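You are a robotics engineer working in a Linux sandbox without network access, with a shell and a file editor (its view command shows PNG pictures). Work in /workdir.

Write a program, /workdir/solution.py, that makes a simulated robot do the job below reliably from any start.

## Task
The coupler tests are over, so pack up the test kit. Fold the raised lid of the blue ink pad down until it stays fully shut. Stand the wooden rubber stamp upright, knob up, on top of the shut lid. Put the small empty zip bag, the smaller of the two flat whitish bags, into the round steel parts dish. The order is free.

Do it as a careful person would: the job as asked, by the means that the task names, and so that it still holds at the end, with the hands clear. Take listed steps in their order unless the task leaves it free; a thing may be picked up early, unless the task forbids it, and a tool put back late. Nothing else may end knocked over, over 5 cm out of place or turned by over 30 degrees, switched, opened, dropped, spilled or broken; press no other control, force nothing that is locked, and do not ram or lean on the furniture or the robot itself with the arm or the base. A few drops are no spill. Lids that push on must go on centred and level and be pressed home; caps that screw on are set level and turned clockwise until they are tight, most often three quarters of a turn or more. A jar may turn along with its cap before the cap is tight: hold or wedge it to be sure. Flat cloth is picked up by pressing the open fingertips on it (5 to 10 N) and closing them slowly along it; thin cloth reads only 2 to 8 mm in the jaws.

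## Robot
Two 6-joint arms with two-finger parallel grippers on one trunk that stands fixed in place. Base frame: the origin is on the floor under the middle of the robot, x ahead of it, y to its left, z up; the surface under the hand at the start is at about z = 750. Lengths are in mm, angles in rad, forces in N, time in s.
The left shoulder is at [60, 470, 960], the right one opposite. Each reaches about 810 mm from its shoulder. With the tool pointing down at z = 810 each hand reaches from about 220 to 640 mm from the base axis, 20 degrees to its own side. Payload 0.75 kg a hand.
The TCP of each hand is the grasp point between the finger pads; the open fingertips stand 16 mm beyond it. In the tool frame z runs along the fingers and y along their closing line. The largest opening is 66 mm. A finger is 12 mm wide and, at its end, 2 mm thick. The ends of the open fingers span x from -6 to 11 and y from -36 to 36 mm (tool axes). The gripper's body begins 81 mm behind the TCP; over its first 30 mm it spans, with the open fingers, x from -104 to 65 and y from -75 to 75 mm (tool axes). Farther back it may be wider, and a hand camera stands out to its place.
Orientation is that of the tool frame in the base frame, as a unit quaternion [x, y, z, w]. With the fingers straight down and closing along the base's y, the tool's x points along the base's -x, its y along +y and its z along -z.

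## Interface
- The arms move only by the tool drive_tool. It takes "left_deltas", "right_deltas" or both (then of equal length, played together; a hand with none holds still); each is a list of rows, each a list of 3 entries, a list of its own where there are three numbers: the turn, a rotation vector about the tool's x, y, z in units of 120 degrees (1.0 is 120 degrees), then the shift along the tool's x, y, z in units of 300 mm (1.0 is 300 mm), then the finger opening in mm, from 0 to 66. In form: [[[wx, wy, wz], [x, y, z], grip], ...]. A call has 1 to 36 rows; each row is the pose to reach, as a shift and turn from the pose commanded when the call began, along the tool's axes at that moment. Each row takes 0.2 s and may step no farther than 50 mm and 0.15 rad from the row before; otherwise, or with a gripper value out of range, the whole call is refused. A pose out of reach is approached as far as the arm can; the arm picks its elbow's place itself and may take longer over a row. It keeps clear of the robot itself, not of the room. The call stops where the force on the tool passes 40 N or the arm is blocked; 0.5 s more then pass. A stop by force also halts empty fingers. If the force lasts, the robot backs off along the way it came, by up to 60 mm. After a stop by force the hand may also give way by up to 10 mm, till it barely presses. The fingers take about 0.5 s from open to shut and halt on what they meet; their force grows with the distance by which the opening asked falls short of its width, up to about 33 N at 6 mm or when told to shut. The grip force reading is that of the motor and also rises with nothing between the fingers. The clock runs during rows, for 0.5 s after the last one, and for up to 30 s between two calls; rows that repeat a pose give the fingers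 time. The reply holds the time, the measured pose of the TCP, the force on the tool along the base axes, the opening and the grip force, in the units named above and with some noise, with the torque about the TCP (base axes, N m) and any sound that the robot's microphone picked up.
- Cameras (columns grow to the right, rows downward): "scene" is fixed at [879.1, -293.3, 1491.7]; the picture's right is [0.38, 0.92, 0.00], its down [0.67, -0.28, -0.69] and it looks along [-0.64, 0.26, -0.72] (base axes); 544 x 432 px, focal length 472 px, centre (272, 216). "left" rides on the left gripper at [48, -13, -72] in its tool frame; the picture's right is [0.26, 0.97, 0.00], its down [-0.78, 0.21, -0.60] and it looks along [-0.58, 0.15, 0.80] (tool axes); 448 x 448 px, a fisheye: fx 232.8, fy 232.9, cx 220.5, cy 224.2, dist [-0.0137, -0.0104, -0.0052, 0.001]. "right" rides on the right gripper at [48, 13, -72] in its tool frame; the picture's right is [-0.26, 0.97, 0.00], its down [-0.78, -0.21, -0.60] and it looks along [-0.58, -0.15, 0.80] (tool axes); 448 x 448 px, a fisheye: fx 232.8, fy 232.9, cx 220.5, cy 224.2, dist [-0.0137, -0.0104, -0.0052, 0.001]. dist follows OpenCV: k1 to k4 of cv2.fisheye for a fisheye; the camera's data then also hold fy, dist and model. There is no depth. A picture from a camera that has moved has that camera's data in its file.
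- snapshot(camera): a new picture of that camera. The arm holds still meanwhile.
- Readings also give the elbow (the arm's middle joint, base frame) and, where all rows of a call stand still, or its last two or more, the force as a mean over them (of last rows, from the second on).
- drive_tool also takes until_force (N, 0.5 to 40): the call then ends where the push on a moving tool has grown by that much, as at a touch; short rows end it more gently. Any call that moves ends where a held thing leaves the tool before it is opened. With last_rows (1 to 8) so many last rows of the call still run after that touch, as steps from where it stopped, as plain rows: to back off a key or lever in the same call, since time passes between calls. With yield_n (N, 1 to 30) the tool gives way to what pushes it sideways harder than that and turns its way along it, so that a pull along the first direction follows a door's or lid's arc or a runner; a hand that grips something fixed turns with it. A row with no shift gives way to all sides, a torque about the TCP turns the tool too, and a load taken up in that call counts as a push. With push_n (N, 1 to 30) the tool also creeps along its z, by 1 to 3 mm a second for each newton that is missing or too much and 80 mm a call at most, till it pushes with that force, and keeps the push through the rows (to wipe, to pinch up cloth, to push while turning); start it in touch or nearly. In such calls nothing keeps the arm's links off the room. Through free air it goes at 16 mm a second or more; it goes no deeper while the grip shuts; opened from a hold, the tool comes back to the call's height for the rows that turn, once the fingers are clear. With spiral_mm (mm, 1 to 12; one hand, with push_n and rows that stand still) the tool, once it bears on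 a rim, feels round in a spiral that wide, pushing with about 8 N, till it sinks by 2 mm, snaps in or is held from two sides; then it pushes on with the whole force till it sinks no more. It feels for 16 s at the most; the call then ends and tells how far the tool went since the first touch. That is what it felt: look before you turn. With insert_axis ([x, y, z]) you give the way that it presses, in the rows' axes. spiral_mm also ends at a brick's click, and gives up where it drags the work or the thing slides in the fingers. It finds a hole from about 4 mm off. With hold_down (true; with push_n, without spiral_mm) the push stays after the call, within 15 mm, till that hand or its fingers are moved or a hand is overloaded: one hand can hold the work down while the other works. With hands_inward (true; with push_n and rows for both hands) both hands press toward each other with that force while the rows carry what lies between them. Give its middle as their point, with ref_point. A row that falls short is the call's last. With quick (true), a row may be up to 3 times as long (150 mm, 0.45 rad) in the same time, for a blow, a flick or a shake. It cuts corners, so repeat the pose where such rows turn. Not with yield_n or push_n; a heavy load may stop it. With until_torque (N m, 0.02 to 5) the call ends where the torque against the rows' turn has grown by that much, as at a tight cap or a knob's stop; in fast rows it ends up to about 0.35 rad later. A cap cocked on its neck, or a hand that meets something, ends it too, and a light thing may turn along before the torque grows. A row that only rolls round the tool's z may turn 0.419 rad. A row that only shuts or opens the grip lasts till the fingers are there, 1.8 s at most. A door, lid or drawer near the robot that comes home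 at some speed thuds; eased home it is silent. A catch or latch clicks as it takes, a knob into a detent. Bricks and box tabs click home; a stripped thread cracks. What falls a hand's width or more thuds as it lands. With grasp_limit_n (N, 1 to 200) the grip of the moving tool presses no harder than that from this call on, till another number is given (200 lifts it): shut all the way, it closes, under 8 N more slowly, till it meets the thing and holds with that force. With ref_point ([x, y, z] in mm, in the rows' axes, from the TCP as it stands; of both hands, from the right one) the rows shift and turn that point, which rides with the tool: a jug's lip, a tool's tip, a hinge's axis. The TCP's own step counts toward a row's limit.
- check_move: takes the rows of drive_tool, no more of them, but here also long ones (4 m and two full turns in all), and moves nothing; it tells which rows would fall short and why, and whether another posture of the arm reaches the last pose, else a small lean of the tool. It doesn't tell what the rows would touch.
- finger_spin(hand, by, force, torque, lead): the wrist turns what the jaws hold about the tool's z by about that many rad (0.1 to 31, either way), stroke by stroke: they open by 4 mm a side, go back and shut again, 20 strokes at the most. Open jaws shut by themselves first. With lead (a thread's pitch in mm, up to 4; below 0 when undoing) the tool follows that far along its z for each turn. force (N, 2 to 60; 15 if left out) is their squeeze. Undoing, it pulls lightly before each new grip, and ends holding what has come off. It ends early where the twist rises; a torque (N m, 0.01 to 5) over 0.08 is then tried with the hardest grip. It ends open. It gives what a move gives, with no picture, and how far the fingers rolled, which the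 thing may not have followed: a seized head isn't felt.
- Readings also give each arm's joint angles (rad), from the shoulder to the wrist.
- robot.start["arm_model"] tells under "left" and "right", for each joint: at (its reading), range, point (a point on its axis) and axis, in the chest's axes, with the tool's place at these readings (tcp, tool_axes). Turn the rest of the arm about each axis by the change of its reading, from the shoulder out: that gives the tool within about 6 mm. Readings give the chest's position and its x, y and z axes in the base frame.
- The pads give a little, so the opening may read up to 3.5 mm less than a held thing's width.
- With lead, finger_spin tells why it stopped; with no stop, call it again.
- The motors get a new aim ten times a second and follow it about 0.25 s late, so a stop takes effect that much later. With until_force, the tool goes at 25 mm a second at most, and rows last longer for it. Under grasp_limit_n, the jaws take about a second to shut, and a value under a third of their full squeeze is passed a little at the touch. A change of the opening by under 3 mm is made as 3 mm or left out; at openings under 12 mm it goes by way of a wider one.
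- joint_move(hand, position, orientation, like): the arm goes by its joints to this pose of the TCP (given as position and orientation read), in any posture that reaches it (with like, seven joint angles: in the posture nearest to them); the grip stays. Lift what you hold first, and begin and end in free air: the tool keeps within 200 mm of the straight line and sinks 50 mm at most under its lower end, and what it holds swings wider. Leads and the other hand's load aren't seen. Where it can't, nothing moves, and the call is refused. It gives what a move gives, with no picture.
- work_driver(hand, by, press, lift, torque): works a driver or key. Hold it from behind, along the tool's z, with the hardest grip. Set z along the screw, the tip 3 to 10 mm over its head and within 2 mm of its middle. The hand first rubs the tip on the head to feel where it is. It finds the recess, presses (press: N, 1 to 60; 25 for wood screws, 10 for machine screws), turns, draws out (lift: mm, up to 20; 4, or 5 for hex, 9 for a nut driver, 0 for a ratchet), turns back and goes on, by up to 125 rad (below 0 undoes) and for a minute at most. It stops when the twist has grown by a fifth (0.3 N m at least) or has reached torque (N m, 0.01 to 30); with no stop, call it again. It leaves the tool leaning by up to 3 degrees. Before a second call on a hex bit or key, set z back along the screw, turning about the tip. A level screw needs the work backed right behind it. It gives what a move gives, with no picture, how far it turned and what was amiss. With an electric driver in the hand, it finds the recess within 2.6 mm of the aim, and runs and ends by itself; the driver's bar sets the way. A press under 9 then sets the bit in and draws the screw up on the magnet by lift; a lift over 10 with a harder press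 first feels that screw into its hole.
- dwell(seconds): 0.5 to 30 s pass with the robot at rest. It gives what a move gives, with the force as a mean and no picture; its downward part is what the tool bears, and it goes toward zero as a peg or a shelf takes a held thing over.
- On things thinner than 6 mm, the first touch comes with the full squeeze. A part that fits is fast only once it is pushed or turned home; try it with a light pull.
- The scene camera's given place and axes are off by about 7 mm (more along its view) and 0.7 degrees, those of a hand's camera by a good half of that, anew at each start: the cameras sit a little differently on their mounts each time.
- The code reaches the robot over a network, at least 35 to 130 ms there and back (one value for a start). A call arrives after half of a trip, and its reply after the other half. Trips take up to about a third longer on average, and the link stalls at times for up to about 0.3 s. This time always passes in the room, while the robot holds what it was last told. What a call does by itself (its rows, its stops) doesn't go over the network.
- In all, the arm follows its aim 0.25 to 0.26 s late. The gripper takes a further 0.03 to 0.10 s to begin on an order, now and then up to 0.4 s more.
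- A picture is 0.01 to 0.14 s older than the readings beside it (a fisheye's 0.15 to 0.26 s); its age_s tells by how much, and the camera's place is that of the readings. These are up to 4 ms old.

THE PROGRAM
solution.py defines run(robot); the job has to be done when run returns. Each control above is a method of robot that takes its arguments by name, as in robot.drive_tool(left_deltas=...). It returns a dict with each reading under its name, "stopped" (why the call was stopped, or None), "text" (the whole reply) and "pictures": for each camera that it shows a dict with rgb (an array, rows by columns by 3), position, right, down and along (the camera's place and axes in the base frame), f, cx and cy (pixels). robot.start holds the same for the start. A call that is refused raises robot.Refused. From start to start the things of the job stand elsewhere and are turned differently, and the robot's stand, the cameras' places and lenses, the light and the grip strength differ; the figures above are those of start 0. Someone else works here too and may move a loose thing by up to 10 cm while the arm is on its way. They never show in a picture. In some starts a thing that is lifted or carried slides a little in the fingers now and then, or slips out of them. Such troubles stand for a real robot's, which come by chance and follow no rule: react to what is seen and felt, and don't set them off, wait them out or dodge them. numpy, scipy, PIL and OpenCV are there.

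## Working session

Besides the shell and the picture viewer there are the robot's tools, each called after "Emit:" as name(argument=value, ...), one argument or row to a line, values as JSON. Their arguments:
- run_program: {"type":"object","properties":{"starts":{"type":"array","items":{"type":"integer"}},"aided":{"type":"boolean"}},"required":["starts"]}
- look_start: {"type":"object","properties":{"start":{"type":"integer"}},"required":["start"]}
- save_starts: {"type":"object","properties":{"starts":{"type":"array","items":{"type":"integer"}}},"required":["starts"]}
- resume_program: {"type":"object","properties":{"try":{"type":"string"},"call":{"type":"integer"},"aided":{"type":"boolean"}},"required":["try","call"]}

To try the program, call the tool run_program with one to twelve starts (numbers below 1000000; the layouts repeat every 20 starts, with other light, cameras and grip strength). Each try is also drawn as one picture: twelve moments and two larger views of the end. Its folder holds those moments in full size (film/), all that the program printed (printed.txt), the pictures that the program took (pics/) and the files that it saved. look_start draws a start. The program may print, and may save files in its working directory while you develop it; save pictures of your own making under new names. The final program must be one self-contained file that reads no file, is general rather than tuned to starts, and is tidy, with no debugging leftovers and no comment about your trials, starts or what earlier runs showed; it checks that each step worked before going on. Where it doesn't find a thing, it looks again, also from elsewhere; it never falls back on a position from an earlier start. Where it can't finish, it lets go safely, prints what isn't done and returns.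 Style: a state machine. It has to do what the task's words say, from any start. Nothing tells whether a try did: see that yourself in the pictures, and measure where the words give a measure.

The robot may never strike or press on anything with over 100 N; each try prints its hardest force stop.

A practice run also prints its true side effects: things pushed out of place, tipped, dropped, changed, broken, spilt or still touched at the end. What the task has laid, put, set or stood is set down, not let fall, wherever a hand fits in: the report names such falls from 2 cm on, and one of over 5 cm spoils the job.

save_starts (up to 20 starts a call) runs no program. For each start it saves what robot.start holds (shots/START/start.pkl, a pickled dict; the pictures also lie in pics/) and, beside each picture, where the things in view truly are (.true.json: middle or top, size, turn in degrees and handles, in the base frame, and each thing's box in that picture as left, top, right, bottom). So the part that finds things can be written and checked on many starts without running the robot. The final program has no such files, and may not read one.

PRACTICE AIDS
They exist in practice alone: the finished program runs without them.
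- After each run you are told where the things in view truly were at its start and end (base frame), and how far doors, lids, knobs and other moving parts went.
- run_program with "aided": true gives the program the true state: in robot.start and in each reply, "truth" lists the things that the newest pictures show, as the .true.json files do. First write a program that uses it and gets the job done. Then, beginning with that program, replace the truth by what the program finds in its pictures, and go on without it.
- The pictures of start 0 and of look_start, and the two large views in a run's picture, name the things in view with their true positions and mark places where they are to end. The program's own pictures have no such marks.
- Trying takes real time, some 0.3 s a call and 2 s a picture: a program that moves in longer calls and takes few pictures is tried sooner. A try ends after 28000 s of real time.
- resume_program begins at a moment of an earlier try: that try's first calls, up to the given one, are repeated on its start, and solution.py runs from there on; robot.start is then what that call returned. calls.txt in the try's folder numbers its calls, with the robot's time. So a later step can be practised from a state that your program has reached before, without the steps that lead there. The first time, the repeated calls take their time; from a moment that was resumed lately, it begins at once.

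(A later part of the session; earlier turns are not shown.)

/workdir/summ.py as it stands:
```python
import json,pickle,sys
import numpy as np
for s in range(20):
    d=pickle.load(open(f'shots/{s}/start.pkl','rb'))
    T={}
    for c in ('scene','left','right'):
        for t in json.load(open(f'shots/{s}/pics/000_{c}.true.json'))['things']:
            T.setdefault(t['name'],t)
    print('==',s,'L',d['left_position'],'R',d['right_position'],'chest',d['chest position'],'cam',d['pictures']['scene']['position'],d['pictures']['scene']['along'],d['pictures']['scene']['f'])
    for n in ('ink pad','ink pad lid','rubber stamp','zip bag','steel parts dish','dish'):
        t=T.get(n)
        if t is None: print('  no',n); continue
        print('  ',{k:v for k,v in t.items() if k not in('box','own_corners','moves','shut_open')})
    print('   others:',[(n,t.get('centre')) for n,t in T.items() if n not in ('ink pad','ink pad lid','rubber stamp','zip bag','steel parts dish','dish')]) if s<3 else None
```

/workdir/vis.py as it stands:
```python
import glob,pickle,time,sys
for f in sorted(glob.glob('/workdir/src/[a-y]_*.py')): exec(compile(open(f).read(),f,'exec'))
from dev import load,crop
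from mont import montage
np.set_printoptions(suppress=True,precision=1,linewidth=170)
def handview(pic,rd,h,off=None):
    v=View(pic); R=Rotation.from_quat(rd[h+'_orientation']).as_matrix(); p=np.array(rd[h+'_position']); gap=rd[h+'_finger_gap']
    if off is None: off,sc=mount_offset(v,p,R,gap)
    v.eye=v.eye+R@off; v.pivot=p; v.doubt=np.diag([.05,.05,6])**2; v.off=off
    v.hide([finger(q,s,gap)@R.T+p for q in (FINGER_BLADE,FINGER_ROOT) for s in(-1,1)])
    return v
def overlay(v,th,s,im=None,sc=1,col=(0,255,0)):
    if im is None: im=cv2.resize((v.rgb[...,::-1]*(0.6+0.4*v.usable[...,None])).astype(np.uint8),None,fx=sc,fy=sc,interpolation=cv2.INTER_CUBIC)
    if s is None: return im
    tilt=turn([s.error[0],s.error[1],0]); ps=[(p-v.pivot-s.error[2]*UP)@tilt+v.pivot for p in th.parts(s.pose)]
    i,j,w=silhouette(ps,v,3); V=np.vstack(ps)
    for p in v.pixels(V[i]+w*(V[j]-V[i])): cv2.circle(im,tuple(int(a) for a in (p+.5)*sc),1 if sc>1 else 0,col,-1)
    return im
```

```bash
cd /workdir && cat dev.py mont.py t7.py t11.py t14.py && ls runs runs/008_start11 && cat runs/008_start11/out.txt | head -80; cat shots/0/pics/*scene.true.json | head -120
```

```text
import json,pickle,sys,cv2
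import numpy as np
from scipy.spatial.transform import Rotation as Rot
from scipy.optimize import least_squares
def project(cam,P,R=None,t=None):
    if R is None: R=np.array([cam['right'],cam['down'],cam['along']],float).T
    if t is None: t=np.array(cam['position'],float)
    p=(np.asarray(P,float)-t)@R
    if cam.get('model')=='fisheye':
        r=np.hypot(p[...,0],p[...,1])+1e-9; th=np.arctan2(r,p[...,2]); k=cam['dist']
        td=th*(1+k[0]*th**2+k[1]*th**4+k[2]*th**6+k[3]*th**8)
        return np.stack([cam['f']*td*p[...,0]/r+cam['cx'],cam['fy']*td*p[...,1]/r+cam['cy']],-1)
    return np.stack([cam['f']*p[...,0]/p[...,2]+cam['cx'],cam['f']*p[...,1]/p[...,2]+cam['cy']],-1)
def corners(t):
    if 'corners' in t: return np.array(t['corners'])
    if 'size' not in t or 'centre' not in t or t.get('tilt',0)>1: return None
    s=np.array(t['size'])/2
    c=np.array([[a,b,d] for a in(-1,1) for b in(-1,1) for d in(-1,1)])*s
    return Rot.from_euler('z',t['yaw'],degrees=True).apply(c)+t['centre']
def fit_true(cam,things,shape,verbose=False):
    R0=np.array([cam['right'],cam['down'],cam['along']],float).T; t0=np.array(cam['position'],float)
    R0=Rot.from_matrix(R0).as_matrix()
    obs=[(t['name'],corners(t),np.array(t['box'],float)) for t in things if 'box' in t and corners(t) is not None]
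    obs=[o for o in obs if o[2][0]>0 and o[2][1]>0 and o[2][2]<shape[1]-1 and o[2][3]<shape[0]-1]
    def res(x,pr=True):
        R=Rot.from_rotvec(x[:3]).as_matrix()@R0; t=t0+x[3:]
        out=[]
        for n,c,b in obs:
            u=project(cam,c,R,t); out+=list(np.r_[u.min(0),u.max(0)]-b)
        return np.r_[out,x[:3]/0.2,x[3:]/40] if pr else np.array(out)
    s=least_squares(res,np.zeros(6),loss='soft_l1',f_scale=0.7,x_scale=[.01]*3+[3]*3)
    r=res(s.x,False).reshape(-1,4)
    if verbose:
        for o,e in zip(obs,r): print(o[0],e.round(1))
    return Rot.from_rotvec(s.x[:3]).as_matrix()@R0,t0+s.x[3:],s.x,r
def load(s):
    d=pickle.load(open(f'shots/{s}/start.pkl','rb')); T={}; B={}
    for c in ('scene','left','right'):
        B[c]={}
        for t in json.load(open(f'shots/{s}/pics/000_{c}.true.json'))['things']:
            T.setdefault(t['name'],t)
            if 'box' in t: B[c][t['name']]=t['box']
    return d,T,B
def crop(im,cx,cy,r,o):
    cx=int(cx);cy=int(cy)
    im=cv2.copyMakeBorder(im,200,200,200,200,0)
    return cv2.resize(im[cy-r+200:cy+r+200,cx-r+200:cx+r+200],(o,o),interpolation=cv2.INTER_CUBIC)
import sys,cv2,numpy as np
def montage(files,out,cols=2,scale=1.0):
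    ims=[cv2.imread(f) if isinstance(f,str) else f for f in files]
    h=max(i.shape[0] for i in ims); w=max(i.shape[1] for i in ims)
    rows=(len(ims)+cols-1)//cols
    m=np.zeros((rows*h,cols*w,3),np.uint8)
    for k,i in enumerate(ims):
        m[k//cols*h:k//cols*h+i.shape[0],k%cols*w:k%cols*w+i.shape[1]]=i
    cv2.imwrite(out,cv2.resize(m,None,fx=scale,fy=scale,interpolation=cv2.INTER_CUBIC if scale>1 else cv2.INTER_AREA))
if __name__=='__main__':
    montage(sys.argv[3:],'/tmp/m.png',int(sys.argv[1]),float(sys.argv[2]))
exec(open('vis.py').read())
from multiprocessing import Pool
def one(s):
    cv2.setNumThreads(1)
    d,T,B=load(s); out=[]
    for c in('scene','left','right'):
        v=View(d['pictures'][c]) if c=='scene' else handview(d['pictures'][c],d,c)
        for th,n in((Pad(),'ink pad'),(Stamp(),'rubber stamp'),(Dish(),'steel parts dish')):
            t0=time.time(); th.least_score0=th.least_score; r=th.search(v); t=T[n]
            vis=float(sample(v.usable,v.pixels(np.array([t['centre']])))[0])
            if r is None: out.append((s,c,n,vis,0,0,0,0,time.time()-t0)); continue
            e=np.linalg.norm(r.pose[:2]-t['centre'][:2]); ye=np.degrees(r.pose[3])-t['yaw']; ye=(ye+180)%360-180 if n=='ink pad' else (ye+90)%180-90 if n[0]=='r' else 0
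            out.append((s,c,n,vis,r.score,e,ye,np.degrees(r.pose[6]) if n=='ink pad' else np.degrees(abs(r.pose[4:6]).sum()),time.time()-t0))
    return out
if __name__=='__main__':
    R=sum(Pool(2).map(one,range(int(sys.argv[1]),int(sys.argv[2]))),[])
    for n in('ink pad','rubber stamp','steel parts dish'):
        for c in('scene','left','right'):
            a=[r for r in R if r[2]==n and r[1]==c]; good=[r for r in a if r[4] and r[5]<40 and abs(r[6])<15]; bad=[r for r in a if r[4] and r not in good]
            print(n,c,'good',len(good),'scores',np.percentile([r[4]*100 for r in good] or [0],[0,10,50]),'err',np.percentile([r[5] for r in good] or [0],[50,90,100]),'odd',np.percentile([r[7] for r in good] or [0],[0,50,100]),'t',np.mean([r[8] for r in a]).round(1))
            print('    missed',[r[0] for r in a if not r[4] and r[3]],'bad',[(r[0],round(r[4],2),int(r[5]),int(r[6]),int(r[7])) for r in bad])
exec(open('vis.py').read())
import copy
def moved(v,rot,shift):
    w=copy.copy(v); E=turn(rot); w.axes=E@v.axes; w.eye=v.pivot+E@(v.eye-v.pivot)+shift; return w
def plan(v,P):
    px=v.pixels(P).astype(np.float32); g=np.log(v.rgb.mean(2)+10)
    im=cv2.remap(g,px[...,0],px[...,1],cv2.INTER_CUBIC); ok=cv2.remap(v.usable,px[...,0],px[...,1],cv2.INTER_LINEAR)
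    hp=cv2.GaussianBlur(im,(0,0),1.2)-cv2.GaussianBlur(im,(0,0),5)
    hp/=np.sqrt(cv2.GaussianBlur(hp*hp,(0,0),10))+0.003
    return np.clip(128+40*hp,0,255).astype(np.uint8),cv2.erode(ok,np.ones((25,25)))>0.99,px
def level(A,B,c,z=753.2,loose=1.5):
    x=np.zeros(9); cell=0.6
    P=np.concatenate([grid(90,cell),],0); n=int(np.sqrt(len(P))); P=np.pad(P,((0,0),(0,1))).reshape(n,n,3)+[c[0],c[1],z]
    def cams(x): return moved(A,np.r_[x[:2],0]+x[3:6],x[6:9]+x[2]*UP),moved(B,np.r_[x[:2],0],x[2]*UP)
    for it in range(3):
        a,b=cams(x); ia,oa,pa=plan(a,P); ib,ob,pb=plan(b,P)
        pts=(grid(n/2-14,10)+n/2).astype(np.float32); pts=pts[(oa&ob)[pts[:,1].astype(int),pts[:,0].astype(int)]]
        q,st,err=cv2.calcOpticalFlowPyrLK(ia,ib,pts,None,winSize=(25,25),maxLevel=2 if it==0 else 0)
        ok=(st.ravel()>0)&(err.ravel()<np.percentile(err,70))
        ua=np.stack([sample(pa[...,k],pts[ok]) for k in(0,1)],-1).astype(float); ub=np.stack([sample(pb[...,k],q[ok]) for k in(0,1)],-1).astype(float)
        sig=np.array([.06,.06,6,.01,.01,.01,loose,loose,.7])
        def res(v):
            a,b=cams(v*sig); m=(a.pixels(b.on_level(ub,z))-ua).ravel()/soft; return np.r_[np.sign(m)*np.sqrt(np.log1p(m*m)),v]
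        soft=(1,.4,.3)[it]; s=least_squares(res,x/sig); x=s.x*sig
    return x,ok.sum(),np.median(abs(s.fun[:-9]))*.3,(ia,ib)
if __name__=='__main__':
  ims=[]
  for run in sys.argv[1:]:
    L=pickle.load(open(f'runs/{run}/log.pkl','rb')); rd=L[0][2]; print(run)
    off=handview(rd['pictures']['right'],rd,'right').off; prev=None
    for k,(n,kw,r) in enumerate(L):
        if n=='drive_tool': rd=r
        if n!='snapshot' or kw['camera']!='right': continue
        if rd['right_position'][0]<500 or rd['right_finger_gap']<30: prev=None; continue
        v=handview(r['pictures']['right'],rd,'right',off); c=[t for t in r['truth'] if t['name']=='zip bag'][0]['centre']
        R=Rotation.from_quat(rd['right_orientation']).as_matrix()
        if prev is not None:
            x,n,m,im=level(prev,v,c); ims+=[cv2.cvtColor(i,8) for i in im]
            Rt=turn(np.r_[x[:2],0])@R
            print(k,np.array(rd['right_position']),n,round(m,2),'tilt',np.degrees(x[:2]),'dz',x[2].round(1),'drot',np.degrees(x[3:6]),'dt',x[6:],'slope',np.degrees(Rt[2,1]).round(1))
        prev=v
  montage(ims[:12],'/tmp/m.png',4,1)
exec(open('vis.py').read())
ims=[]
for run in sys.argv[1:]:
    L=pickle.load(open(f'runs/{run}/log.pkl','rb')); rd=L[0][2]; print(run)
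    off=handview(rd['pictures']['right'],rd,'right').off
    for k,(n,kw,r) in enumerate(L):
        if n=='drive_tool': rd=r
        if n!='snapshot' or kw['camera']!='right' or rd['right_finger_gap']<30: continue
        v=handview(r['pictures']['right'],rd,'right',off); t=[t for t in r['truth'] if t['name']=='zip bag']
        if not t: continue
        t=t[0]; c=np.array(t['centre']); b=Bag(); b.least_score=0.2; near=np.r_[c[:2],764 if c[2]>763 else 753]
        f=b.find_flat(v,near,130); g=b.find_stripe(v,near,130)
        print(k,np.array(rd['right_position']),t['lies_open'],'flat',f and (round(f.score,2),f.pose[:2]-c[:2]),'stripe',g and (round(g.score,2),g.pose[:2]-c[:2]))
        if t['lies_open']<1:
            P=chart(near+5*UP,70,.7); px=v.pixels(P).astype(np.float32)
            im=cv2.remap(v.rgb,px[...,0],px[...,1],cv2.INTER_CUBIC).clip(0,255).astype(np.uint8)[...,::-1].copy()
            if g: cv2.circle(im,tuple(((g.pose[:2]-P[0,0,:2])/.7).astype(int).tolist()),3,(0,255,0),-1)
            cv2.putText(im,f'{run[-2:]} {k}',(2,12),0,0.4,(0,255,0)); ims.append(im)
montage(ims,'/tmp/m.png',7,1)
runs:
002_start0
003_start0
004_start0
005_start11
005_start13
008_start0
008_start11
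008_start13
009_start13
009_start2
009_start26

runs/008_start11:
calls.txt
film
film.png
log.pkl
out.txt
pics
printed.txt
solution.py
lean 0.0 x.u -1.0
0 tip [-50.6  27.9  25. ] aim-pos [-0.8 -0.6 -2.9] lid 110.3 pad [0. 0. 0.] 0.0 0 F [-8.4, 9.4, 1.9] []
1 tip [-42.1  29.1  34.2] aim-pos [ 0.2 -1.6 -2.4] lid 105.4 pad [0. 0. 0.] 0.0 0 F [-8.3, 8.4, 1.3] []
2 tip [-35.4  30.5  40.8] aim-pos [-0.3 -0.6 -4. ] lid 101.2 pad [ 0. -1.  0.] -1.0 0 F [-9.6, 9.7, 1.9] []
3 tip [-31.7  30.2  43.8] aim-pos [-0.6 -0.6 -4.2] lid 98.8 pad [ 0. -1.  0.] -1.0 0 F [-10.0, 11.2, 1.5] []
4 tip [-24.9  30.4  47.6] aim-pos [-0.9 -0.9 -4.2] lid 94.2 pad [ 0. -1.  0.] -1.0 0 F [-10.7, 11.0, 1.1] []
5 tip [-18.9  29.9  51.6] aim-pos [-1.   0.  -4.6] lid 90.5 pad [ 0. -1.  0.] -1.0 0 F [-10.1, 11.3, 1.6] []
6 tip [-14.5  29.8  54.9] aim-pos [-0.7 -0.8 -5. ] lid 87.7 pad [ 0. -1.  0.] -1.0 0 F [-9.9, 10.9, 0.9] []
7 tip [-1.9 30.5 55.1] aim-pos [-1.2 -0.5 -4.6] lid 77.4 pad [ 0. -1.  0.] -1.0 0 F [-10.5, 11.4, 2.6] []
8 tip [ 3.6 29.7 55.6] aim-pos [-0.9 -0.4 -4.7] lid 73.1 pad [ 0. -1.  0.] -1.0 0 F [-10.6, 12.8, 0.6] []
9 tip [ 9.7 30.2 54.1] aim-pos [-1.1 -0.2 -4. ] lid 66.7 pad [ 0. -1.  0.] -1.0 0 F [-10.1, 12.1, 1.9] []
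10 tip [14.4 29.9 54.4] aim-pos [-0.9 -0.8 -4.9] lid 62.6 pad [ 0. -1.  0.] -1.0 0 F [-10.9, 13.1, 1.5] []
11 tip [20.1 29.7 51.9] aim-pos [-0.6 -1.3 -5.2] lid 56.4 pad [ 0. -1.  0.] -1.0 0 F [-10.1, 13.1, 0.8] []
12 tip [26.5 29.7 48.5] aim-pos [-0.4 -0.5 -4.5] lid 49.1 pad [ 0. -1.  0.] -1.0 0 F [-10.8, 13.2, 1.4] []
13 tip [31.3 31.1 46.4] aim-pos [-1.5 -0.2 -4.7] lid 44.5 pad [ 0. -1.  0.] -1.0 0 F [-10.9, 13.6, 1.6] []
14 tip [34.6 28.8 42. ] aim-pos [-0.2 -1.  -3.9] lid 39.2 pad [ 0. -1.  0.] -1.0 0 F [-9.7, 12.4, 2.6] []
15 tip [40.9 31.5 39.4] aim-pos [-1.9 -0.  -4.5] lid 33.1 pad [ 0. -1.  0.] -1.0 0 F [-11.2, 13.5, 1.0] []
16 tip [42.2 28.7 34.1] aim-pos [-0.4 -1.3 -4.2] lid 28.1 pad [ 0. -1.  0.] -1.0 0 F [-8.2, 10.1, 3.8] []
17 tip [46.8 30.4 29.6] aim-pos [-0.8 -1.5 -4.1] lid 22.3 pad [ 0. -1.  0.] -1.0 0 F [-9.5, 12.3, 2.8] []
18 tip [49.4 29.8 24.6] aim-pos [-0.5 -1.9 -4.1] lid 16.9 pad [ 0. -1.  0.] -1.0 0 F [-9.0, 12.7, 4.2] []
19 tip [52.7 30.4 20.3] aim-pos [-1.  -1.4 -5.2] lid 11.8 pad [ 0. -1.  0.] -1.0 0 F [-9.6, 11.3, 4.8] []
20 tip [53.7 29.7 13. ] aim-pos [-0.7 -1.5 -4.5] lid 5.0 pad [ 0. -1.  0.] -1.0 0 F [-9.2, 11.5, 5.3] []
21 tip [54.7 29.9  8.9] aim-pos [-0.6 -1.8 -5.4] lid 1.0 pad [ 0. -1.  0.] -1.0 0 F [-9.6, 12.7, 4.3] []
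press tip [55.7 30.4  7.9] aim-pos [-1.1 -1.2 -7.4] lid -0.0 pad [ 1. -1.  0.] -1.0 0 F [-9.2, 12.6, 8.0] []
press tip [57.  31.2  7.9] aim-pos [ -2.4   0.7 -10.4] lid -0.0 pad [ 2. -2.  0.] -1.0 0 F [-6.1, 7.8, 10.4] []
press tip [57.7 31.9  7.8] aim-pos [ -4.6   3.1 -13.3] lid -0.0 pad [ 2. -3.  0.] -1.0 0 F [5.3, -5.3, 12.8] []
press tip [57.7 32.   7.8] aim-pos [ -6.9   5.6 -16.3] lid -0.0 pad [ 2. -4.  0.] -1.0 0 F [7.8, -9.1, 15.3] []
press tip [57.5 31.9  7.9] aim-pos [ -9.1   7.8 -19.4] lid -0.0 pad [ 2. -4.  0.] -1.0 0 F [9.8, -10.3, 16.0] []
press tip [57.2 31.7  7.9] aim-pos [-11.    9.8 -22.4] lid -0.0 pad [ 2. -4.  0.] -1.0 0 F [11.1, -12.3, 16.8] []
up tip [50.4 26.4 31.7] aim-pos [ 4.1 -4.2 16.3] lid -0.0 pad [-3.  3.  0.] -1.0 0 F [0.8, -1.5, -8.1] []
wait tip [50.4 26.4 31.7] aim-pos [ 4.1 -4.2 16.3] lid -0.0 pad [-3.  3.  0.] -1.0 0 F [4.2, -4.1, -8.1] []
right 0.3141592653589793
shut [ 329.9 -193.7  807.9] gap 23.4 4.4 F [2.8, 2.1, 4.5] {'centre': [325.0, -196.0, 789.0], 'yaw': -109.0, 'tilt': 3, 'foot_top_z': [750.0, 827.0]} []
lift [ 329.9 -193.2  838.5] gap 22.8 3.1 F [-1.7, -0.2, -10.8] {'centre': [326.0, -196.0, 821.0], 'yaw': -107.0, 'tilt': 3, 'foot_top_z': [781.0, 860.0]} []
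carry [345.6  97.1 846.1] gap 22.8 2.7 F [-12.0, -26.7, -0.4] {'centre': [344.0, 94.0, 830.0], 'yaw': -89.0, 'tilt': 5, 'foot_top_z': [790.0, 869.0]} []
near [343.3 100.9 832.8] gap 22.8 3.0 F [-12.7, -26.6, 0.2] {'centre': [342.0, 98.0, 816.0], 'yaw': -88.0, 'tilt': 5, 'foot_top_z': [777.0, 856.0]} []
down [343.4 101.7 831.8] gap 22.8 2.8 F [-5.6, -11.8, 2.1] {'centre': [342.0, 99.0, 815.0], 'yaw': -89.0, 'tilt': 6, 'foot_top_z': [775.0, 855.0]} []
down [342.2 100.2 826.1] gap 22.8 2.7 F [6.4, 9.2, 3.6] {'centre': [341.0, 97.0, 810.0], 'yaw': -89.0, 'tilt': 5, 'foot_top_z': [770.0, 849.0]} []
down [342.4 100.4 824.6] gap 22.8 2.8 F [4.8, 7.0, 3.1] {'centre': [341.0, 97.0, 808.0], 'yaw': -88.0, 'tilt': 5, 'foot_top_z': [768.0, 848.0]} []
down [342.5 101.  824. ] gap 22.8 3.0 F [2.3, 5.9, 4.2] {'centre': [341.0, 98.0, 807.0], 'yaw': -88.0, 'tilt': 5, 'foot_top_z': [768.0, 847.0]} []
down [342.   99.9 819.4] gap 22.0 1.8 F [2.4, 4.9, 3.5] {'centre': [341.0, 97.0, 807.0], 'yaw': -88.0, 'tilt': 5, 'foot_top_z': [768.0, 846.0]} []
open [341.7 100.  819.3] gap 40.2 0.0 F [4.3, 7.1, 0.6] {'centre': [344.0, 97.0, 806.0], 'yaw': -88.0, 'tilt': 0, 'foot_top_z': [768.0, 844.0]} []
open [341.1  99.2 819. ] gap 66.0 0.0 F [-6.9, -14.6, -0.9] {'centre': [344.0, 97.0, 806.0], 'yaw': -88.0, 'tilt': 0, 'foot_top_z': [768.0, 844.0]} []
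up [340.4  95.6 858. ] gap 66.0 0.0 F [-0.6, -0.5, -8.3] {'centre': [344.0, 97.0, 806.0], 'yaw': -88.0, 'tilt': 0, 'foot_top_z': [768.0, 844.0]} []
{"time_s": 0.0, "things": [{"name": "ink pad lid", "centre": [336.0, 201.0, 790.0], "handles": [[345.0, 202.0, 823.0]], "moves": "turns", "axis": [-0.14, 0.99, 0.0], "pivot": [317.0, 198.0, 759.0], "now": 110.5, "shut_open": [0.0, 178.0], "box": [364, 191, 419, 229]}, {"name": "rubber stamp", "centre": [278.0, -85.0, 788.0], "size": [60.0, 28.0, 76.0], "yaw": -59.0, "tilt": 0, "foot_top_z": [750.0, 826.0], "box": [240, 217, 268, 256]}, {"name": "ink pad", "centre": [281.0, 193.0, 757.0], "size": [110.0, 70.0, 14.0], "yaw": -82.0, "tilt": 0, "foot_top_z": [750.0, 764.0], "box": [343, 188, 396, 228]}, {"name": "zip bag", "centre": [613.0, -102.0, 754.0], "corners": [[639.0, -124.0, 754.0], [632.0, -73.0, 753.0], [586.0, -79.0, 753.0], [594.0, -131.0, 754.0]], "top_z": 754.0, "own_corners": [[586.0, -79.0, 753.0], [594.0, -131.0, 754.0], [639.0, -124.0, 754.0], [632.0, -73.0, 753.0]], "lies_open": 1.0, "box": [299, 375, 342, 415]}, {"name": "dish", "top": [267.0, -262.0, 764.0], "size": [94.0, 94.0], "yaw": -137.0}, {"name": "tweezers", "centre": [503.0, 234.0, 757.0], "size": [120.0, 6.0, 9.0], "yaw": -58.0, "tilt": 0, "foot_top_z": [753.0, 762.0], "box": [438, 255, 464, 296]}, {"name": "tweezers leg", "centre": [505.0, 239.0, 757.0], "moves": "turns", "axis": [0.0, 0.0, -1.0], "pivot": [481.0, 274.0, 757.0], "now": -0.0, "shut_open": [0.0, 5.0]}, {"name": "steel parts dish", "centre": [267.0, -262.0, 771.0], "size": [150.0, 146.0, 42.0], "yaw": -137.0, "tilt": 0, "foot_top_z": [750.0, 792.0], "box": [126, 225, 205, 291]}, {"name": "black height gauge", "centre": [529.0, -39.0, 763.0], "size": [44.0, 20.0, 20.0], "yaw": -154.0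, "tilt": 0, "foot_top_z": [753.0, 773.0], "box": [319, 325, 343, 347]}, {"name": "scratched height gauge", "centre": [545.0, 19.0, 759.0], "size": [37.0, 22.0, 13.0], "yaw": 180.0, "tilt": 0, "foot_top_z": [753.0, 766.0], "box": [358, 320, 376, 342]}, {"name": "studded height gauge", "centre": [566.0, -16.0, 759.0], "size": [48.0, 16.0, 12.0], "yaw": -82.0, "tilt": 0, "foot_top_z": [753.0, 765.0], "box": [341, 340, 365, 357]}, {"name": "cross screwdriver", "centre": [620.0, 410.0, 765.0], "size": [204.0, 34.0, 31.0], "yaw": -4.0, "tilt": 0, "foot_top_z": [750.0, 781.0], "handles": [[564.0, 414.0, 765.0]], "box": [527, 246, 544, 276]}, {"name": "grey height gauge", "centre": [586.0, 26.0, 760.0], "size": [38.0, 21.0, 13.0], "yaw": -53.0, "tilt": 6, "foot_top_z": [753.0, 768.0], "box": [372, 340, 389, 361]}, {"name": "desk lamp head", "centre": [766.0, 179.0, 1170.0], "handles": [[878.0, 284.0, 1229.0]], "moves": "turns", "axis": [-0.69, 0.73, 0.0], "pivot": [1000.0, 400.0, 1270.0], "now": -0.0, "shut_open": [-25.0, 50.0]}, {"name": "blister pack", "centre": [643.0, 119.0, 756.0], "size": [66.0, 138.0, 5.0], "yaw": -96.0, "tilt": 0, "foot_top_z": [753.0, 758.0], "box": [409, 322, 478, 406]}]}
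```

View /workdir/start0/pics/000_scene.png

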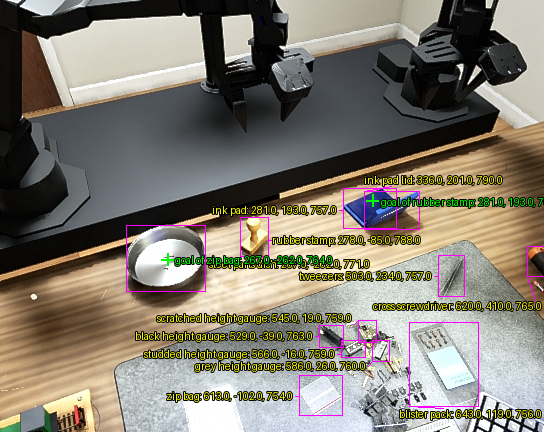

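```bash
cd /workdir && sed -n '/^import pickle/,$p' runs/008_start11/solution.py; cat runs/009_start2/out.txt | cut -c1-220; python3 summ.py 2>/dev/null | head -40
```

```text
import pickle
np.set_printoptions(suppress=True,precision=1,linewidth=170)
class Rec:
    def __init__(s,robot):
        s.r=robot; s.start=robot.start; s.Refused=robot.Refused; s.log=[('start',{},robot.start)]; s.T={}; s.note(robot.start)
    def note(s,r):
        for t in r.get('truth',[]): s.T[t['name']]=t
    def __getattr__(s,n):
        f=getattr(s.r,n)
        def call(**kw):
            r=f(**kw); s.log.append((n,kw,r)); s.note(r); s.last=r; return r
        return call
    def save(s): pickle.dump(s.log,open('log.pkl','wb'))
def extra(r): return [l for l in r['text'].split('\n') if not l.startswith(('left','right','chest','time_s'))]
def lid_point(angle,r): return np.array([r*np.cos(angle)-8*np.sin(angle),r*np.sin(angle)+8*np.cos(angle)])
def run(robot):
    rb=Rec(robot); T=rb.T; out=open('out.txt','w')
    L,Rr=Arm(rb,'left'),Arm(rb,'right')
    pad=np.array(T['ink pad']['centre']); yaw0=T['ink pad']['yaw']
    lid=T['ink pad lid']; piv=np.array(lid['pivot']); u=pad-piv; u[2]=0; u=unit(u); v=np.cross(UP,u)
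    mode={0:(0,0),11:(0,30),13:(40,0),3:(0,0)}[[k for k,x in {0:281,11:344,13:294,3:341}.items() if abs(x-pad[0])<1][0]]
    a=L; Rr.go((np.array([280,-480,1000.]),Rr.pointing([280,-480])))
    gap,shift=mode
    lean=a.lean_for(piv+50*UP-60*u,piv+60*u+30*UP)
    roll=min((wrap(a.bearing(piv)-np.arctan2(s*u[1],s*u[0])) for s in(1,-1)),key=abs)
    R=a.pointing(piv,lean,roll); print('lean',lean,'x.u',R[:,0]@u,file=out)
    pts=np.vstack([filled(p,12) for p in hand_parts(gap)[:2]])@R.T
    low=pts[:,2].min()
    front=lambda d:(pts[pts[:,2]<=low+d+0.5]@u).max()
    path=[]; th0=np.radians(118)
    for th in np.linspace(th0,np.pi/2,8):
        d=np.interp(th,[np.pi/2,th0],[16,34]); e=lid_point(th,70.5); path.append((e[0]-front(d),e[1]-d-low))
    for th in np.radians(np.arange(84,-1,-6)):
        e=lid_point(th,55); path.append((e[0]-front(0),e[1]-low))
    P=[piv+x*u+z*UP+shift*v for x,z in path]
    a.go((P[0]+110*UP,R),grip=gap); rb.snapshot(camera=a.name)
    a.go((P[0]+25*UP,R)); a.settle(P[0],R); rb.snapshot(camera=a.name)
    def rep(k,r):
        d=a.position-piv+low*UP
        print(k,'tip',np.array([d@u+front(0),d@v,d[2]]),'aim-pos',a.aim[0]-a.reading[0],'lid',T['ink pad lid']['now'],'pad',T['ink pad']['centre']-pad,T['ink pad']['yaw']-yaw0,T['ink pad']['tilt'],'F',r[a.name+'_ft_force'],extra(r),file=out)
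    for k,p in enumerate(P[1:]):
        rep(k,a.nudge(p,R,step=4))
        if k in(8,14): rb.snapshot(camera=a.name)
    for k in range(6):
        rep('press',a.nudge(a.position*[0,0,1]+P[-1]*[1,1,0]-3*UP,R,step=3))
    rb.snapshot(camera=a.name)
    rep('up',a.go((P[-1]+40*UP,R),step=10)); rb.snapshot(camera=a.name)
    rep('wait',rb.dwell(seconds=3))
    # stamp
    st=np.array(T['rubber stamp']['centre']); knob=np.r_[st[:2],814]; goal=np.r_[T['ink pad']['centre'][:2],831]
    a=min((L,Rr),key=lambda a:a.lean_for(knob+40*UP,goal+40*UP)); lean=a.lean_for(knob+40*UP,goal+40*UP); print(a.name,lean,file=out)
    if a is Rr: L.go((L.position+100*UP,L.rotation),(np.array([280,480,1000.]),L.pointing([280,480])))
    else: L.go((L.position+100*UP,L.rotation))
    R=a.pointing(knob,lean); g=knob-R@[2.5,0,-6]
    a.go((g+110*UP,R),grip=66); rb.snapshot(camera=a.name)
    a.go((g+45*UP,R)); rb.snapshot(camera=a.name); a.settle(g,R); rb.snapshot(camera=a.name)
    def rep2(k,r): print(k,a.position,'gap',a.gap,r[a.name+'_gripper_force'],'F',r[a.name+'_ft_force'],{k:T['rubber stamp'].get(k) for k in('centre','yaw','tilt','foot_top_z')},extra(r),file=out)
    rep2('shut',a.set_grip(22)); rb.snapshot(camera=a.name)
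    a.settle(g+30*UP,R,within=3); rep2('lift',rb.last); rb.snapshot(camera=a.name)
    R2=a.pointing(goal,lean); g2=goal-R2@[2.5,0,-6]
    rep2('carry',a.go((g2+22*UP,R2),step=20)); rb.snapshot(camera=a.name)
    a.settle(g2+6*UP,R2); rep2('near',rb.last)
    for k in range(5): rep2('down',a.nudge(a.position*[0,0,1]+g2*[1,1,0]-3*UP,R2,step=3))
    rb.snapshot(camera=a.name)
    rep2('open',a.set_grip(40)); rep2('open',a.set_grip(66))
    rep2('up',a.go((g2+60*UP,R2),step=15)); rb.snapshot(camera=a.name)
    a.go((g2+150*UP,R2));rb.snapshot(camera=a.name); rb.snapshot(camera='scene')
    rb.save(); out.close()
lean 0.4188790204786391
look [ 567.7 -128.9  889.9] lag [ 3.1 -1.2  0.8] gap 40.0 0.1 F [-15.41, -9.95, 0.51] [613.0, -102.0, 754.0] 754.0 1.0 []
look [ 595.6 -110.9  817.7] lag [ 2.3 -1.2 -0. ] gap 40.0 0.0 F [-18.13, -11.7, 2.67] [613.0, -102.0, 754.0] 754.0 1.0 []
near [ 614.5 -101.7  782.4] lag [ 1.8 -2.2  4.7] gap 40.0 0.0 F [0.2, 0.6, -0.4] [613.0, -102.0, 754.0] 754.0 1.0 []
near [ 615.6 -101.6  777.8] lag [ 0.9 -0.5 -0.6] gap 40.0 0.0 F [-22.6, -15.5, 4.2] [613.0, -102.0, 753.0] 753.0 1.0 []
down [ 616.2 -101.   775.6] lag [ 0.3 -1.1 -1.4] gap 40.0 0.1 F [-7.92, -5.21, 3.94] [613.0, -102.0, 753.0] 753.0 1.0 []
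down [ 616.5 -100.5  775. ] lag [ 0.  -1.6 -3.8] gap 40.0 0.2 F [-22.99, -15.09, 5.46] [613.0, -101.0, 753.0] 753.0 1.0 []
down [617.4 -99.9 774.8] lag [-0.9 -2.2 -6.6] gap 40.0 0.0 F [-7.0, -4.84, 6.51] [614.0, -101.0, 753.0] 753.0 1.0 []
down [617.9 -99.7 774.6] lag [-1.4 -2.4 -9.4] gap 40.0 0.1 F [-7.28, -5.11, 7.74] [614.0, -100.0, 753.0] 753.0 1.0 []
down [618.4 -99.4 774.3] lag [ -1.9  -2.7 -12.1] gap 40.0 0.1 F [-12.63, -8.37, 9.69] [615.0, -100.0, 753.0] 753.0 1.0 []
down [619.2 -98.8 774.3] lag [ -2.7  -3.3 -15.1] gap 40.0 0.2 F [-21.0, -14.68, 11.78] [615.0, -100.0, 753.0] 753.0 1.0 []
down [619.6 -98.6 774.2] lag [ -3.1  -3.5 -18. ] gap 40.0 0.0 F [-17.71, -12.27, 13.86] [616.0, -99.0, 753.0] 753.0 1.0 []
shut [621.2 -99.1 773.8] lag [ -4.7  -3.  -17.6] gap 30.0 0.0 F [4.95, 2.47, 14.03] [615.0, -96.0, 753.0] 753.0 1.0 []
shut [ 622.2 -100.1  773.6] lag [ -5.7  -2.  -17.4] gap 20.2 0.6 F [-2.23, -2.52, 12.59] [614.0, -92.0, 753.0] 753.0 1.0 []
shut [ 622.8 -101.1  773.2] lag [ -6.3  -1.  -17. ] gap 12.3 0.9 F [-6.78, -6.0, 10.59] [614.0, -90.0, 753.0] 753.0 1.0 []
shut [ 622.8 -101.   773. ] lag [ -6.3  -1.1 -16.8] gap 0.0 23.3 F [-17.89, -12.93, 10.07] [613.0, -87.0, 753.0] 754.0 1.0 []
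lift [ 605.9 -106.5  808.3] lag [ 2.1  1.2 22. ] gap 0.0 23.5 F [23.66, 14.7, -6.44] [602.0, -90.0, 754.0] 755.0 1.0 []
carry [ 420.2 -327.4  811.5] lag [-0.2 -2.6  8.5] gap 0.0 24.4 F [11.15, 4.53, -7.05] [602.0, -90.0, 754.0] 755.0 1.0 []
drop [ 419.8 -328.2  811.2] lag [ 0.2 -1.8  8.8] gap 40.0 0.0 F [11.96, 5.19, -6.46] [602.0, -90.0, 754.0] 755.0 1.0 []
up [ 417.5 -328.8  909.1] lag [ 2.5 -1.2 10.9] gap 40.0 0.1 F [0.62, 0.84, -8.09] [602.0, -90.0, 754.0] 755.0 1.0 []
lean 0.4188790204786391
look [ 559.4 -119.6  889.1] lag [ 1.1  0.5 -1.9] gap 40.0 0.1 F [-14.35, -10.21, 0.96] [602.0, -90.0, 754.0] 755.0 1.0 []
look [ 586.2 -101.6  816.3] lag [ 0.9  1.2 -2.1] gap 40.0 0.0 F [-16.28, -11.94, 2.98] [602.0, -90.0, 754.0] 755.0 1.0 []
near [603.9 -87.4 782.9] lag [ 0.8 -0.2 -2.6] gap 40.0 0.1 F [-22.9, -16.0, 4.1] [602.0, -90.0, 754.0] 755.0 1.0 []
near [603.9 -87.4 774.9] lag [-1.1 -6.7 -4.1] gap 39.8 0.1 F [22.0, 16.8, 3.2] [603.0, -90.0, 753.0] 755.0 1.0 []
down [603.9 -87.4 774.8] lag [-1.1 -6.7 -7. ] gap 39.8 0.0 F [20.01, 15.35, 4.82] [603.0, -90.0, 753.0] 755.0 1.0 []
down [604.  -87.4 774.9] lag [ -1.2  -6.7 -10.1] gap 39.8 0.0 F [9.56, 7.66, 6.64] [603.0, -90.0, 753.0] 755.0 1.0 []
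down [604.1 -87.3 774.8] lag [ -1.3  -6.8 -13. ] gap 39.8 0.0 F [4.5, 4.23, 9.2] [603.0, -90.0, 753.0] 755.0 1.0 []
down [604.3 -87.2 774.6] lag [ -1.5  -6.9 -15.8] gap 39.8 0.1 F [8.05, 6.79, 11.29] [603.0, -90.0, 754.0] 755.0 1.0 []
down [605.2 -86.6 774.6] lag [ -2.4  -7.5 -18.8] gap 39.8 0.1 F [2.38, 2.46, 11.51] [605.0, -90.0, 754.0] 757.0 1.0 []
down [606.  -86.4 774.6] lag [ -3.2  -7.7 -21.8] gap 39.8 0.1 F [-1.25, -0.06, 12.7] [606.0, -89.0, 754.0] 757.0 1.0 []
down [606.3 -86.3 774.4] lag [ -3.5  -7.8 -24.6] gap 39.8 0.1 F [-15.9, -9.52, 15.9] [606.0, -89.0, 754.0] 756.0 1.0 []
shut [608.4 -87.6 774. ] lag [ -5.6  -6.5 -24.2] gap 29.7 0.0 F [-19.13, -12.97, 14.85] [606.0, -86.0, 754.0] 756.0 1.0 []
shut [609.6 -89.4 773.6] lag [ -6.8  -4.7 -23.8] gap 19.6 0.0 F [-6.04, -4.61, 14.78] [604.0, -84.0, 754.0] 756.0 1.0 []
shut [609.8 -89.6 773.4] lag [ -7.   -4.5 -23.6] gap 12.3 0.1 F [-14.3, -11.46, 13.24] [604.0, -85.0, 755.0] 759.0 1.0 []
shut [610.6 -90.  773.4] lag [ -7.8  -4.1 -23.6] gap 0.0 22.8 F [-11.19, -8.9, 12.95] [604.0, -84.0, 756.0] 761.0 0.96 []
lift [594.6 -96.3 804.9] lag [ 2.5  2.9 21.9] gap 0.0 22.2 F [20.01, 13.36, -6.95] [594.0, -88.0, 755.0] 760.0 0.98 []
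carry [ 324.3 -214.2  854.2] lag [-2.3 -0.8  5.8] gap 0.0 22.9 F [9.38, 7.87, -5.78] [594.0, -88.0, 755.0] 760.0 0.98 []
low [ 322.1 -213.8  790.4] lag [-2.7 -3.5 -6.8] gap 0.0 23.0 F [3.0, 1.7, 5.9] [594.0, -88.0, 755.0] 760.0 0.98 []
open [ 321.1 -213.7  789.1] lag [-1.7 -3.6 -5.5] gap 8.1 0.0 F [0.77, 0.66, 4.94] [594.0, -88.0, 755.0] 760.0 0.98 []
open [ 321.1 -214.1  788.9] lag [-1.7 -3.2 -5.3] gap 16.0 0.0 F [2.15, 0.95, 4.32] [594.0, -88.0, 755.0] 760.0 0.98 []
open [ 320.8 -213.7  788.8] lag [-1.4 -3.6 -5.2] gap 28.0 0.0 F [0.9, 1.15, 4.71] [594.0, -88.0, 755.0] 760.0 0.98 []
open [ 321.1 -214.1  788.6] lag [-1.7 -3.2 -5. ] gap 44.0 0.0 F [-0.93, -1.41, 4.39] [594.0, -88.0, 755.0] 760.0 0.98 []
up [ 318.3 -216.7  836.6] lag [3.7 1.7 7.4] gap 44.0 0.0 F [-0.11, -0.61, -9.14] [594.0, -88.0, 755.0] 760.0 0.98 []
up [ 319.7 -215.7  906.5] lag [2.3 0.7 7.5] gap 44.0 0.0 F [-0.17, 1.09, -8.2] [594.0, -88.0, 755.0] 760.0 0.98 []
== 0 L [349.2, 230.5, 1059.3] R [283.1, -60.9, 1052.4] chest [-0.0, 0.0, 960.0] cam [ 879.1 -293.3 1491.7] [-0.6383  0.2646 -0.7228] 472.4
   {'name': 'ink pad', 'centre': [281.0, 193.0, 757.0], 'size': [110.0, 70.0, 14.0], 'yaw': -82.0, 'tilt': 0, 'foot_top_z': [750.0, 764.0]}
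   {'name': 'ink pad lid', 'centre': [336.0, 201.0, 790.0], 'handles': [[345.0, 202.0, 823.0]], 'axis': [-0.14, 0.99, 0.0], 'pivot': [317.0, 198.0, 759.0], 'now': 110.5}
   {'name': 'rubber stamp', 'centre': [278.0, -85.0, 788.0], 'size': [60.0, 28.0, 76.0], 'yaw': -59.0, 'tilt': 0, 'foot_top_z': [750.0, 826.0]}
   {'name': 'zip bag', 'centre': [613.0, -102.0, 754.0], 'corners': [[639.0, -124.0, 754.0], [632.0, -73.0, 753.0], [586.0, -79.0, 753.0], [594.0, -131.0, 754.0]], 'top_z': 754.0, 'lies_open': 1.0}
   {'name': 'steel parts dish', 'centre': [267.0, -262.0, 771.0], 'size': [150.0, 146.0, 42.0], 'yaw': -137.0, 'tilt': 0, 'foot_top_z': [750.0, 792.0]}
   {'name': 'dish', 'top': [267.0, -262.0, 764.0], 'size': [94.0, 94.0], 'yaw': -137.0}
   others: [('tweezers', [503.0, 234.0, 757.0]), ('tweezers leg', [505.0, 239.0, 757.0]), ('black height gauge', [529.0, -39.0, 763.0]), ('scratched height gauge', [545.0, 19.0, 759.0]), ('studded height gauge', [566.0, -16.0, 759.0]), ('cross screwdriver', [620.0, 410.0, 765.0]), ('grey height gauge', [586.0, 26.0, 760.0]), ('desk lamp head', [766.0, 179.0, 1170.0]), ('blister pack', [643.0, 119.0, 756.0])]
== 1 L [282.0, 68.9, 1057.0] R [443.3, -276.5, 995.8] chest [-0.1, -0.0, 960.0] cam [ 985.4 -389.  1464.3] [-0.7028  0.2223 -0.6758] 496.2
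   {'name': 'ink pad', 'centre': [286.0, 10.0, 757.0], 'size': [110.0, 70.0, 14.0], 'yaw': -176.0, 'tilt': 0, 'foot_top_z': [750.0, 764.0]}
   {'name': 'ink pad lid', 'centre': [290.0, -45.0, 790.0], 'handles': [[290.0, -55.0, 823.0]], 'axis': [1.0, 0.06, 0.0], 'pivot': [288.0, -26.0, 759.0], 'now': 110.5}
   {'name': 'rubber stamp', 'centre': [382.0, -148.0, 788.0], 'size': [60.0, 28.0, 76.0], 'yaw': 171.0, 'tilt': 0, 'foot_top_z': [750.0, 826.0]}
   {'name': 'zip bag', 'centre': [663.0, -152.0, 754.0], 'corners': [[689.0, -174.0, 754.0], [682.0, -123.0, 753.0], [636.0, -129.0, 753.0], [644.0, -181.0, 754.0]], 'top_z': 754.0, 'lies_open': 1.0}
   {'name': 'steel parts dish', 'centre': [401.0, -377.0, 771.0], 'size': [150.0, 146.0, 42.0], 'yaw': 56.0, 'tilt': 0, 'foot_top_z': [750.0, 792.0]}
   {'name': 'dish', 'top': [401.0, -377.0, 764.0], 'size': [94.0, 94.0], 'yaw': 56.0}
   others: [('sprue offcut', [415.0, -377.0, 765.0]), ('leaflet bag', [630.0, -320.0, 753.0]), ('black height gauge', [579.0, -89.0, 763.0]), ('studded height gauge', [616.0, -66.0, 759.0]), ('scratched height gauge', [595.0, -31.0, 759.0]), ('model shunter', [560.0, -585.0, 794.0]), ('keyboard back arrow key', [769.0, -299.0, 773.0]), ('keyboard down arrow key', [767.0, -318.0, 773.0]), ('keyboard forward arrow key', [765.0, -337.0, 773.0])]
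== 2 L [377.9, 250.4, 979.3] R [273.7, -95.4, 1069.7] chest [0.1, -0.0, 960.0] cam [ 531.1 -692.3 1301.2] [-0.3023  0.7864 -0.5387] 530.2
   {'name': 'ink pad', 'centre': [258.0, 169.0, 757.0], 'size': [110.0, 70.0, 14.0], 'yaw': -112.0, 'tilt': 0, 'foot_top_z': [750.0, 764.0]}
   {'name': 'ink pad lid', 'centre': [309.0, 148.0, 790.0], 'handles': [[318.0, 144.0, 823.0]], 'axis': [0.38, 0.93, 0.0], 'pivot': [291.0, 155.0, 759.0], 'now': 110.5}
   {'name': 'rubber stamp', 'centre': [304.0, -24.0, 788.0], 'size': [60.0, 28.0, 76.0], 'yaw': 71.0, 'tilt': 0, 'foot_top_z': [750.0, 826.0]}
   {'name': 'zip bag', 'centre': [613.0, -102.0, 754.0], 'corners': [[639.0, -124.0, 754.0], [632.0, -72.0, 753.0], [586.0, -79.0, 753.0], [594.0, -131.0, 754.0]], 'top_z': 754.0, 'lies_open': 1.0}
   {'name': 'steel parts dish', 'centre': [322.0, -215.0, 771.0], 'size': [150.0, 146.0, 42.0], 'yaw': -120.0, 'tilt': 0, 'foot_top_z': [750.0, 792.0]}
   {'name': 'dish', 'top': [322.0, -215.0, 764.0], 'size': [94.0, 94.0], 'yaw': -120.0}
   others: [('tweezers', [503.0, 234.0, 757.0]), ('tweezers leg', [505.0, 239.0, 757.0]), ('sprue offcut', [308.0, -216.0, 765.0]), ('scratched height gauge', [545.0, 19.0, 759.0]), ('cross screwdriver', [620.0, 410.0, 765.0]), ('blister pack', [643.0, 119.0, 756.0]), ('grey height gauge', [586.0, 26.0, 760.0]), ('pencil', [660.0, 375.0, 754.0]), ('black height gauge', [529.0, -38.0, 763.0]), ('studded height gauge', [566.0, -16.0, 759.0])]
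== 3 L [274.5, 92.9, 1061.7] R [359.6, -213.8, 1065.9] chest [-0.0, 0.1, 960.1] cam [ 704.2 -660.6 1529.4] [-0.4373  0.528  -0.728 ] 532.7
   {'name': 'ink pad', 'centre': [341.0, 54.0, 757.0], 'size': [110.0, 70.0, 14.0], 'yaw': -6.0, 'tilt': 0, 'foot_top_z': [750.0, 764.0]}
   {'name': 'ink pad lid', 'centre': [347.0, 109.0, 790.0], 'handles': [[348.0, 118.0, 823.0]], 'axis': [-0.99, 0.11, 0.0], 'pivot': [345.0, 90.0, 759.0], 'now': 110.5}
   {'name': 'rubber stamp', 'centre': [379.0, -139.0, 788.0], 'size': [60.0, 28.0, 76.0], 'yaw': 62.0, 'tilt': 0, 'foot_top_z': [750.0, 826.0]}
   {'name': 'zip bag', 'centre': [663.0, -152.0, 754.0], 'corners': [[689.0, -174.0, 754.0], [682.0, -123.0, 753.0], [636.0, -129.0, 753.0], [644.0, -181.0, 754.0]], 'top_z': 754.0, 'lies_open': 1.0}
   {'name': 'steel parts dish', 'centre': [313.0, -397.0, 771.0], 'size': [150.0, 146.0, 42.0], 'yaw': -51.0, 'tilt': 0, 'foot_top_z': [750.0, 792.0]}
   {'name': 'dish', 'top': [313.0, -397.0, 764.0], 'size': [94.0, 94.0], 'yaw': -51.0}
== 4 L [385.4, 162.0, 980.2] R [316.9, -158.8, 1030.1] chest [0.1, -0.0, 959.9] cam [1020.6 -440.9 1787.4] [-0.5545  0.276  -0.7851] 593.5
   {'name': 'ink pad', 'centre': [410.0, 98.0, 757.0], 'size': [110.0, 70.0, 14.0], 'yaw': -114.0, 'tilt': 0, 'foot_top_z': [750.0, 764.0]}
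   {'name': 'ink pad lid', 'centre': [460.0, 75.0, 790.0], 'handles': [[469.0, 72.0, 823.0]], 'axis': [0.41, 0.91, 0.0], 'pivot': [443.0, 83.0, 759.0], 'now': 110.5}
   {'name': 'rubber stamp', 'centre': [301.0, -40.0, 788.0], 'size': [60.0, 28.0, 76.0], 'yaw': 118.0, 'tilt': 0, 'foot_top_z': [750.0, 826.0]}
   {'name': 'zip bag', 'centre': [663.0, -152.0, 754.0], 'corners': [[689.0, -174.0, 754.0], [682.0, -122.0, 753.0], [636.0, -129.0, 753.0], [644.0, -181.0, 754.0]], 'top_z': 754.0, 'lies_open': 1.0}
   {'name': 'steel parts dish', 'centre': [401.0, -304.0, 771.0], 'size': [150.0, 146.0, 42.0], 'yaw': 5.0, 'tilt': 0, 'foot_top_z': [750.0, 792.0]}
   {'name': 'dish', 'top': [401.0, -304.0, 764.0], 'size': [94.0, 94.0], 'yaw': 5.0}
== 5 L [334.5, 116.4, 1023.0] R [355.1, -221.3, 1052.5] chest [-0.1, 0.1, 960.1] cam [-102.2  450.5 1349.4] [ 0.4454 -0.6938 -0.5659] 546.1
   {'name': 'ink pad', 'centre': [277.0, 73.0, 757.0], 'size': [110.0, 70.0, 14.0], 'yaw': -171.0, 'tilt': 0, 'foot_top_z': [750.0, 764.0]}
```

```bash
cd /workdir && time python3 t7.py 0 20
```

```text
ink pad scene good 19 scores [63.6 79.1 94.1] err [12.  22.7 23.2] odd [107.2 109.6 120.5] t 0.4
    missed [15] bad []
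ink pad left good 20 scores [74.8 87.1 95.9] err [ 7.8 13.  17.2] odd [106.4 109.8 113. ] t 0.4
    missed [] bad []
ink pad right good 13 scores [64.6 67.5 90.9] err [16.1 19.7 31.8] odd [103.5 112.5 121.1] t 0.4
    missed [9, 11] bad [(6, 0.68, 29, 84, 112), (14, 0.67, 56, 5, 89), (18, 0.63, 19, 179, 114)]
rubber stamp scene good 18 scores [70.3 73.8 81.9] err [ 8.7 19.9 28. ] odd [0. 0. 0.] t 0.5
    missed [0, 5] bad []
rubber stamp left good 16 scores [73.5 77.5 84.8] err [12.9 24.  30. ] odd [0. 0. 0.] t 0.6
    missed [5, 15] bad [(0, 0.83, 47, 0, 0)]
rubber stamp right good 18 scores [74.4 78.4 82.2] err [ 8.1 14.  15.7] odd [0. 0. 0.] t 0.7
    missed [12] bad []
steel parts dish scene good 20 scores [50.9 68.3 82.7] err [ 9.  21.5 27.5] odd [0. 0. 0.] t 0.3
    missed [] bad []
steel parts dish left good 6 scores [63.4 69.7 82.6] err [18.1 28.9 29.7] odd [0. 0. 0.] t 0.4
    missed [] bad [(4, 0.45, 372, 0, 0), (10, 0.45, 1092, 0, 0), (11, 0.53, 1195, 0, 0), (15, 0.56, 1021, 0, 0), (17, 0.45, 591, 0, 0)]
steel parts dish right good 20 scores [61.6 77.5 87.9] err [ 9.2 14.2 30.6] odd [0. 0. 0.] t 0.3
    missed [] bad []
real	0m43.670s
user	1m19.115s
sys	0m0.431s
```

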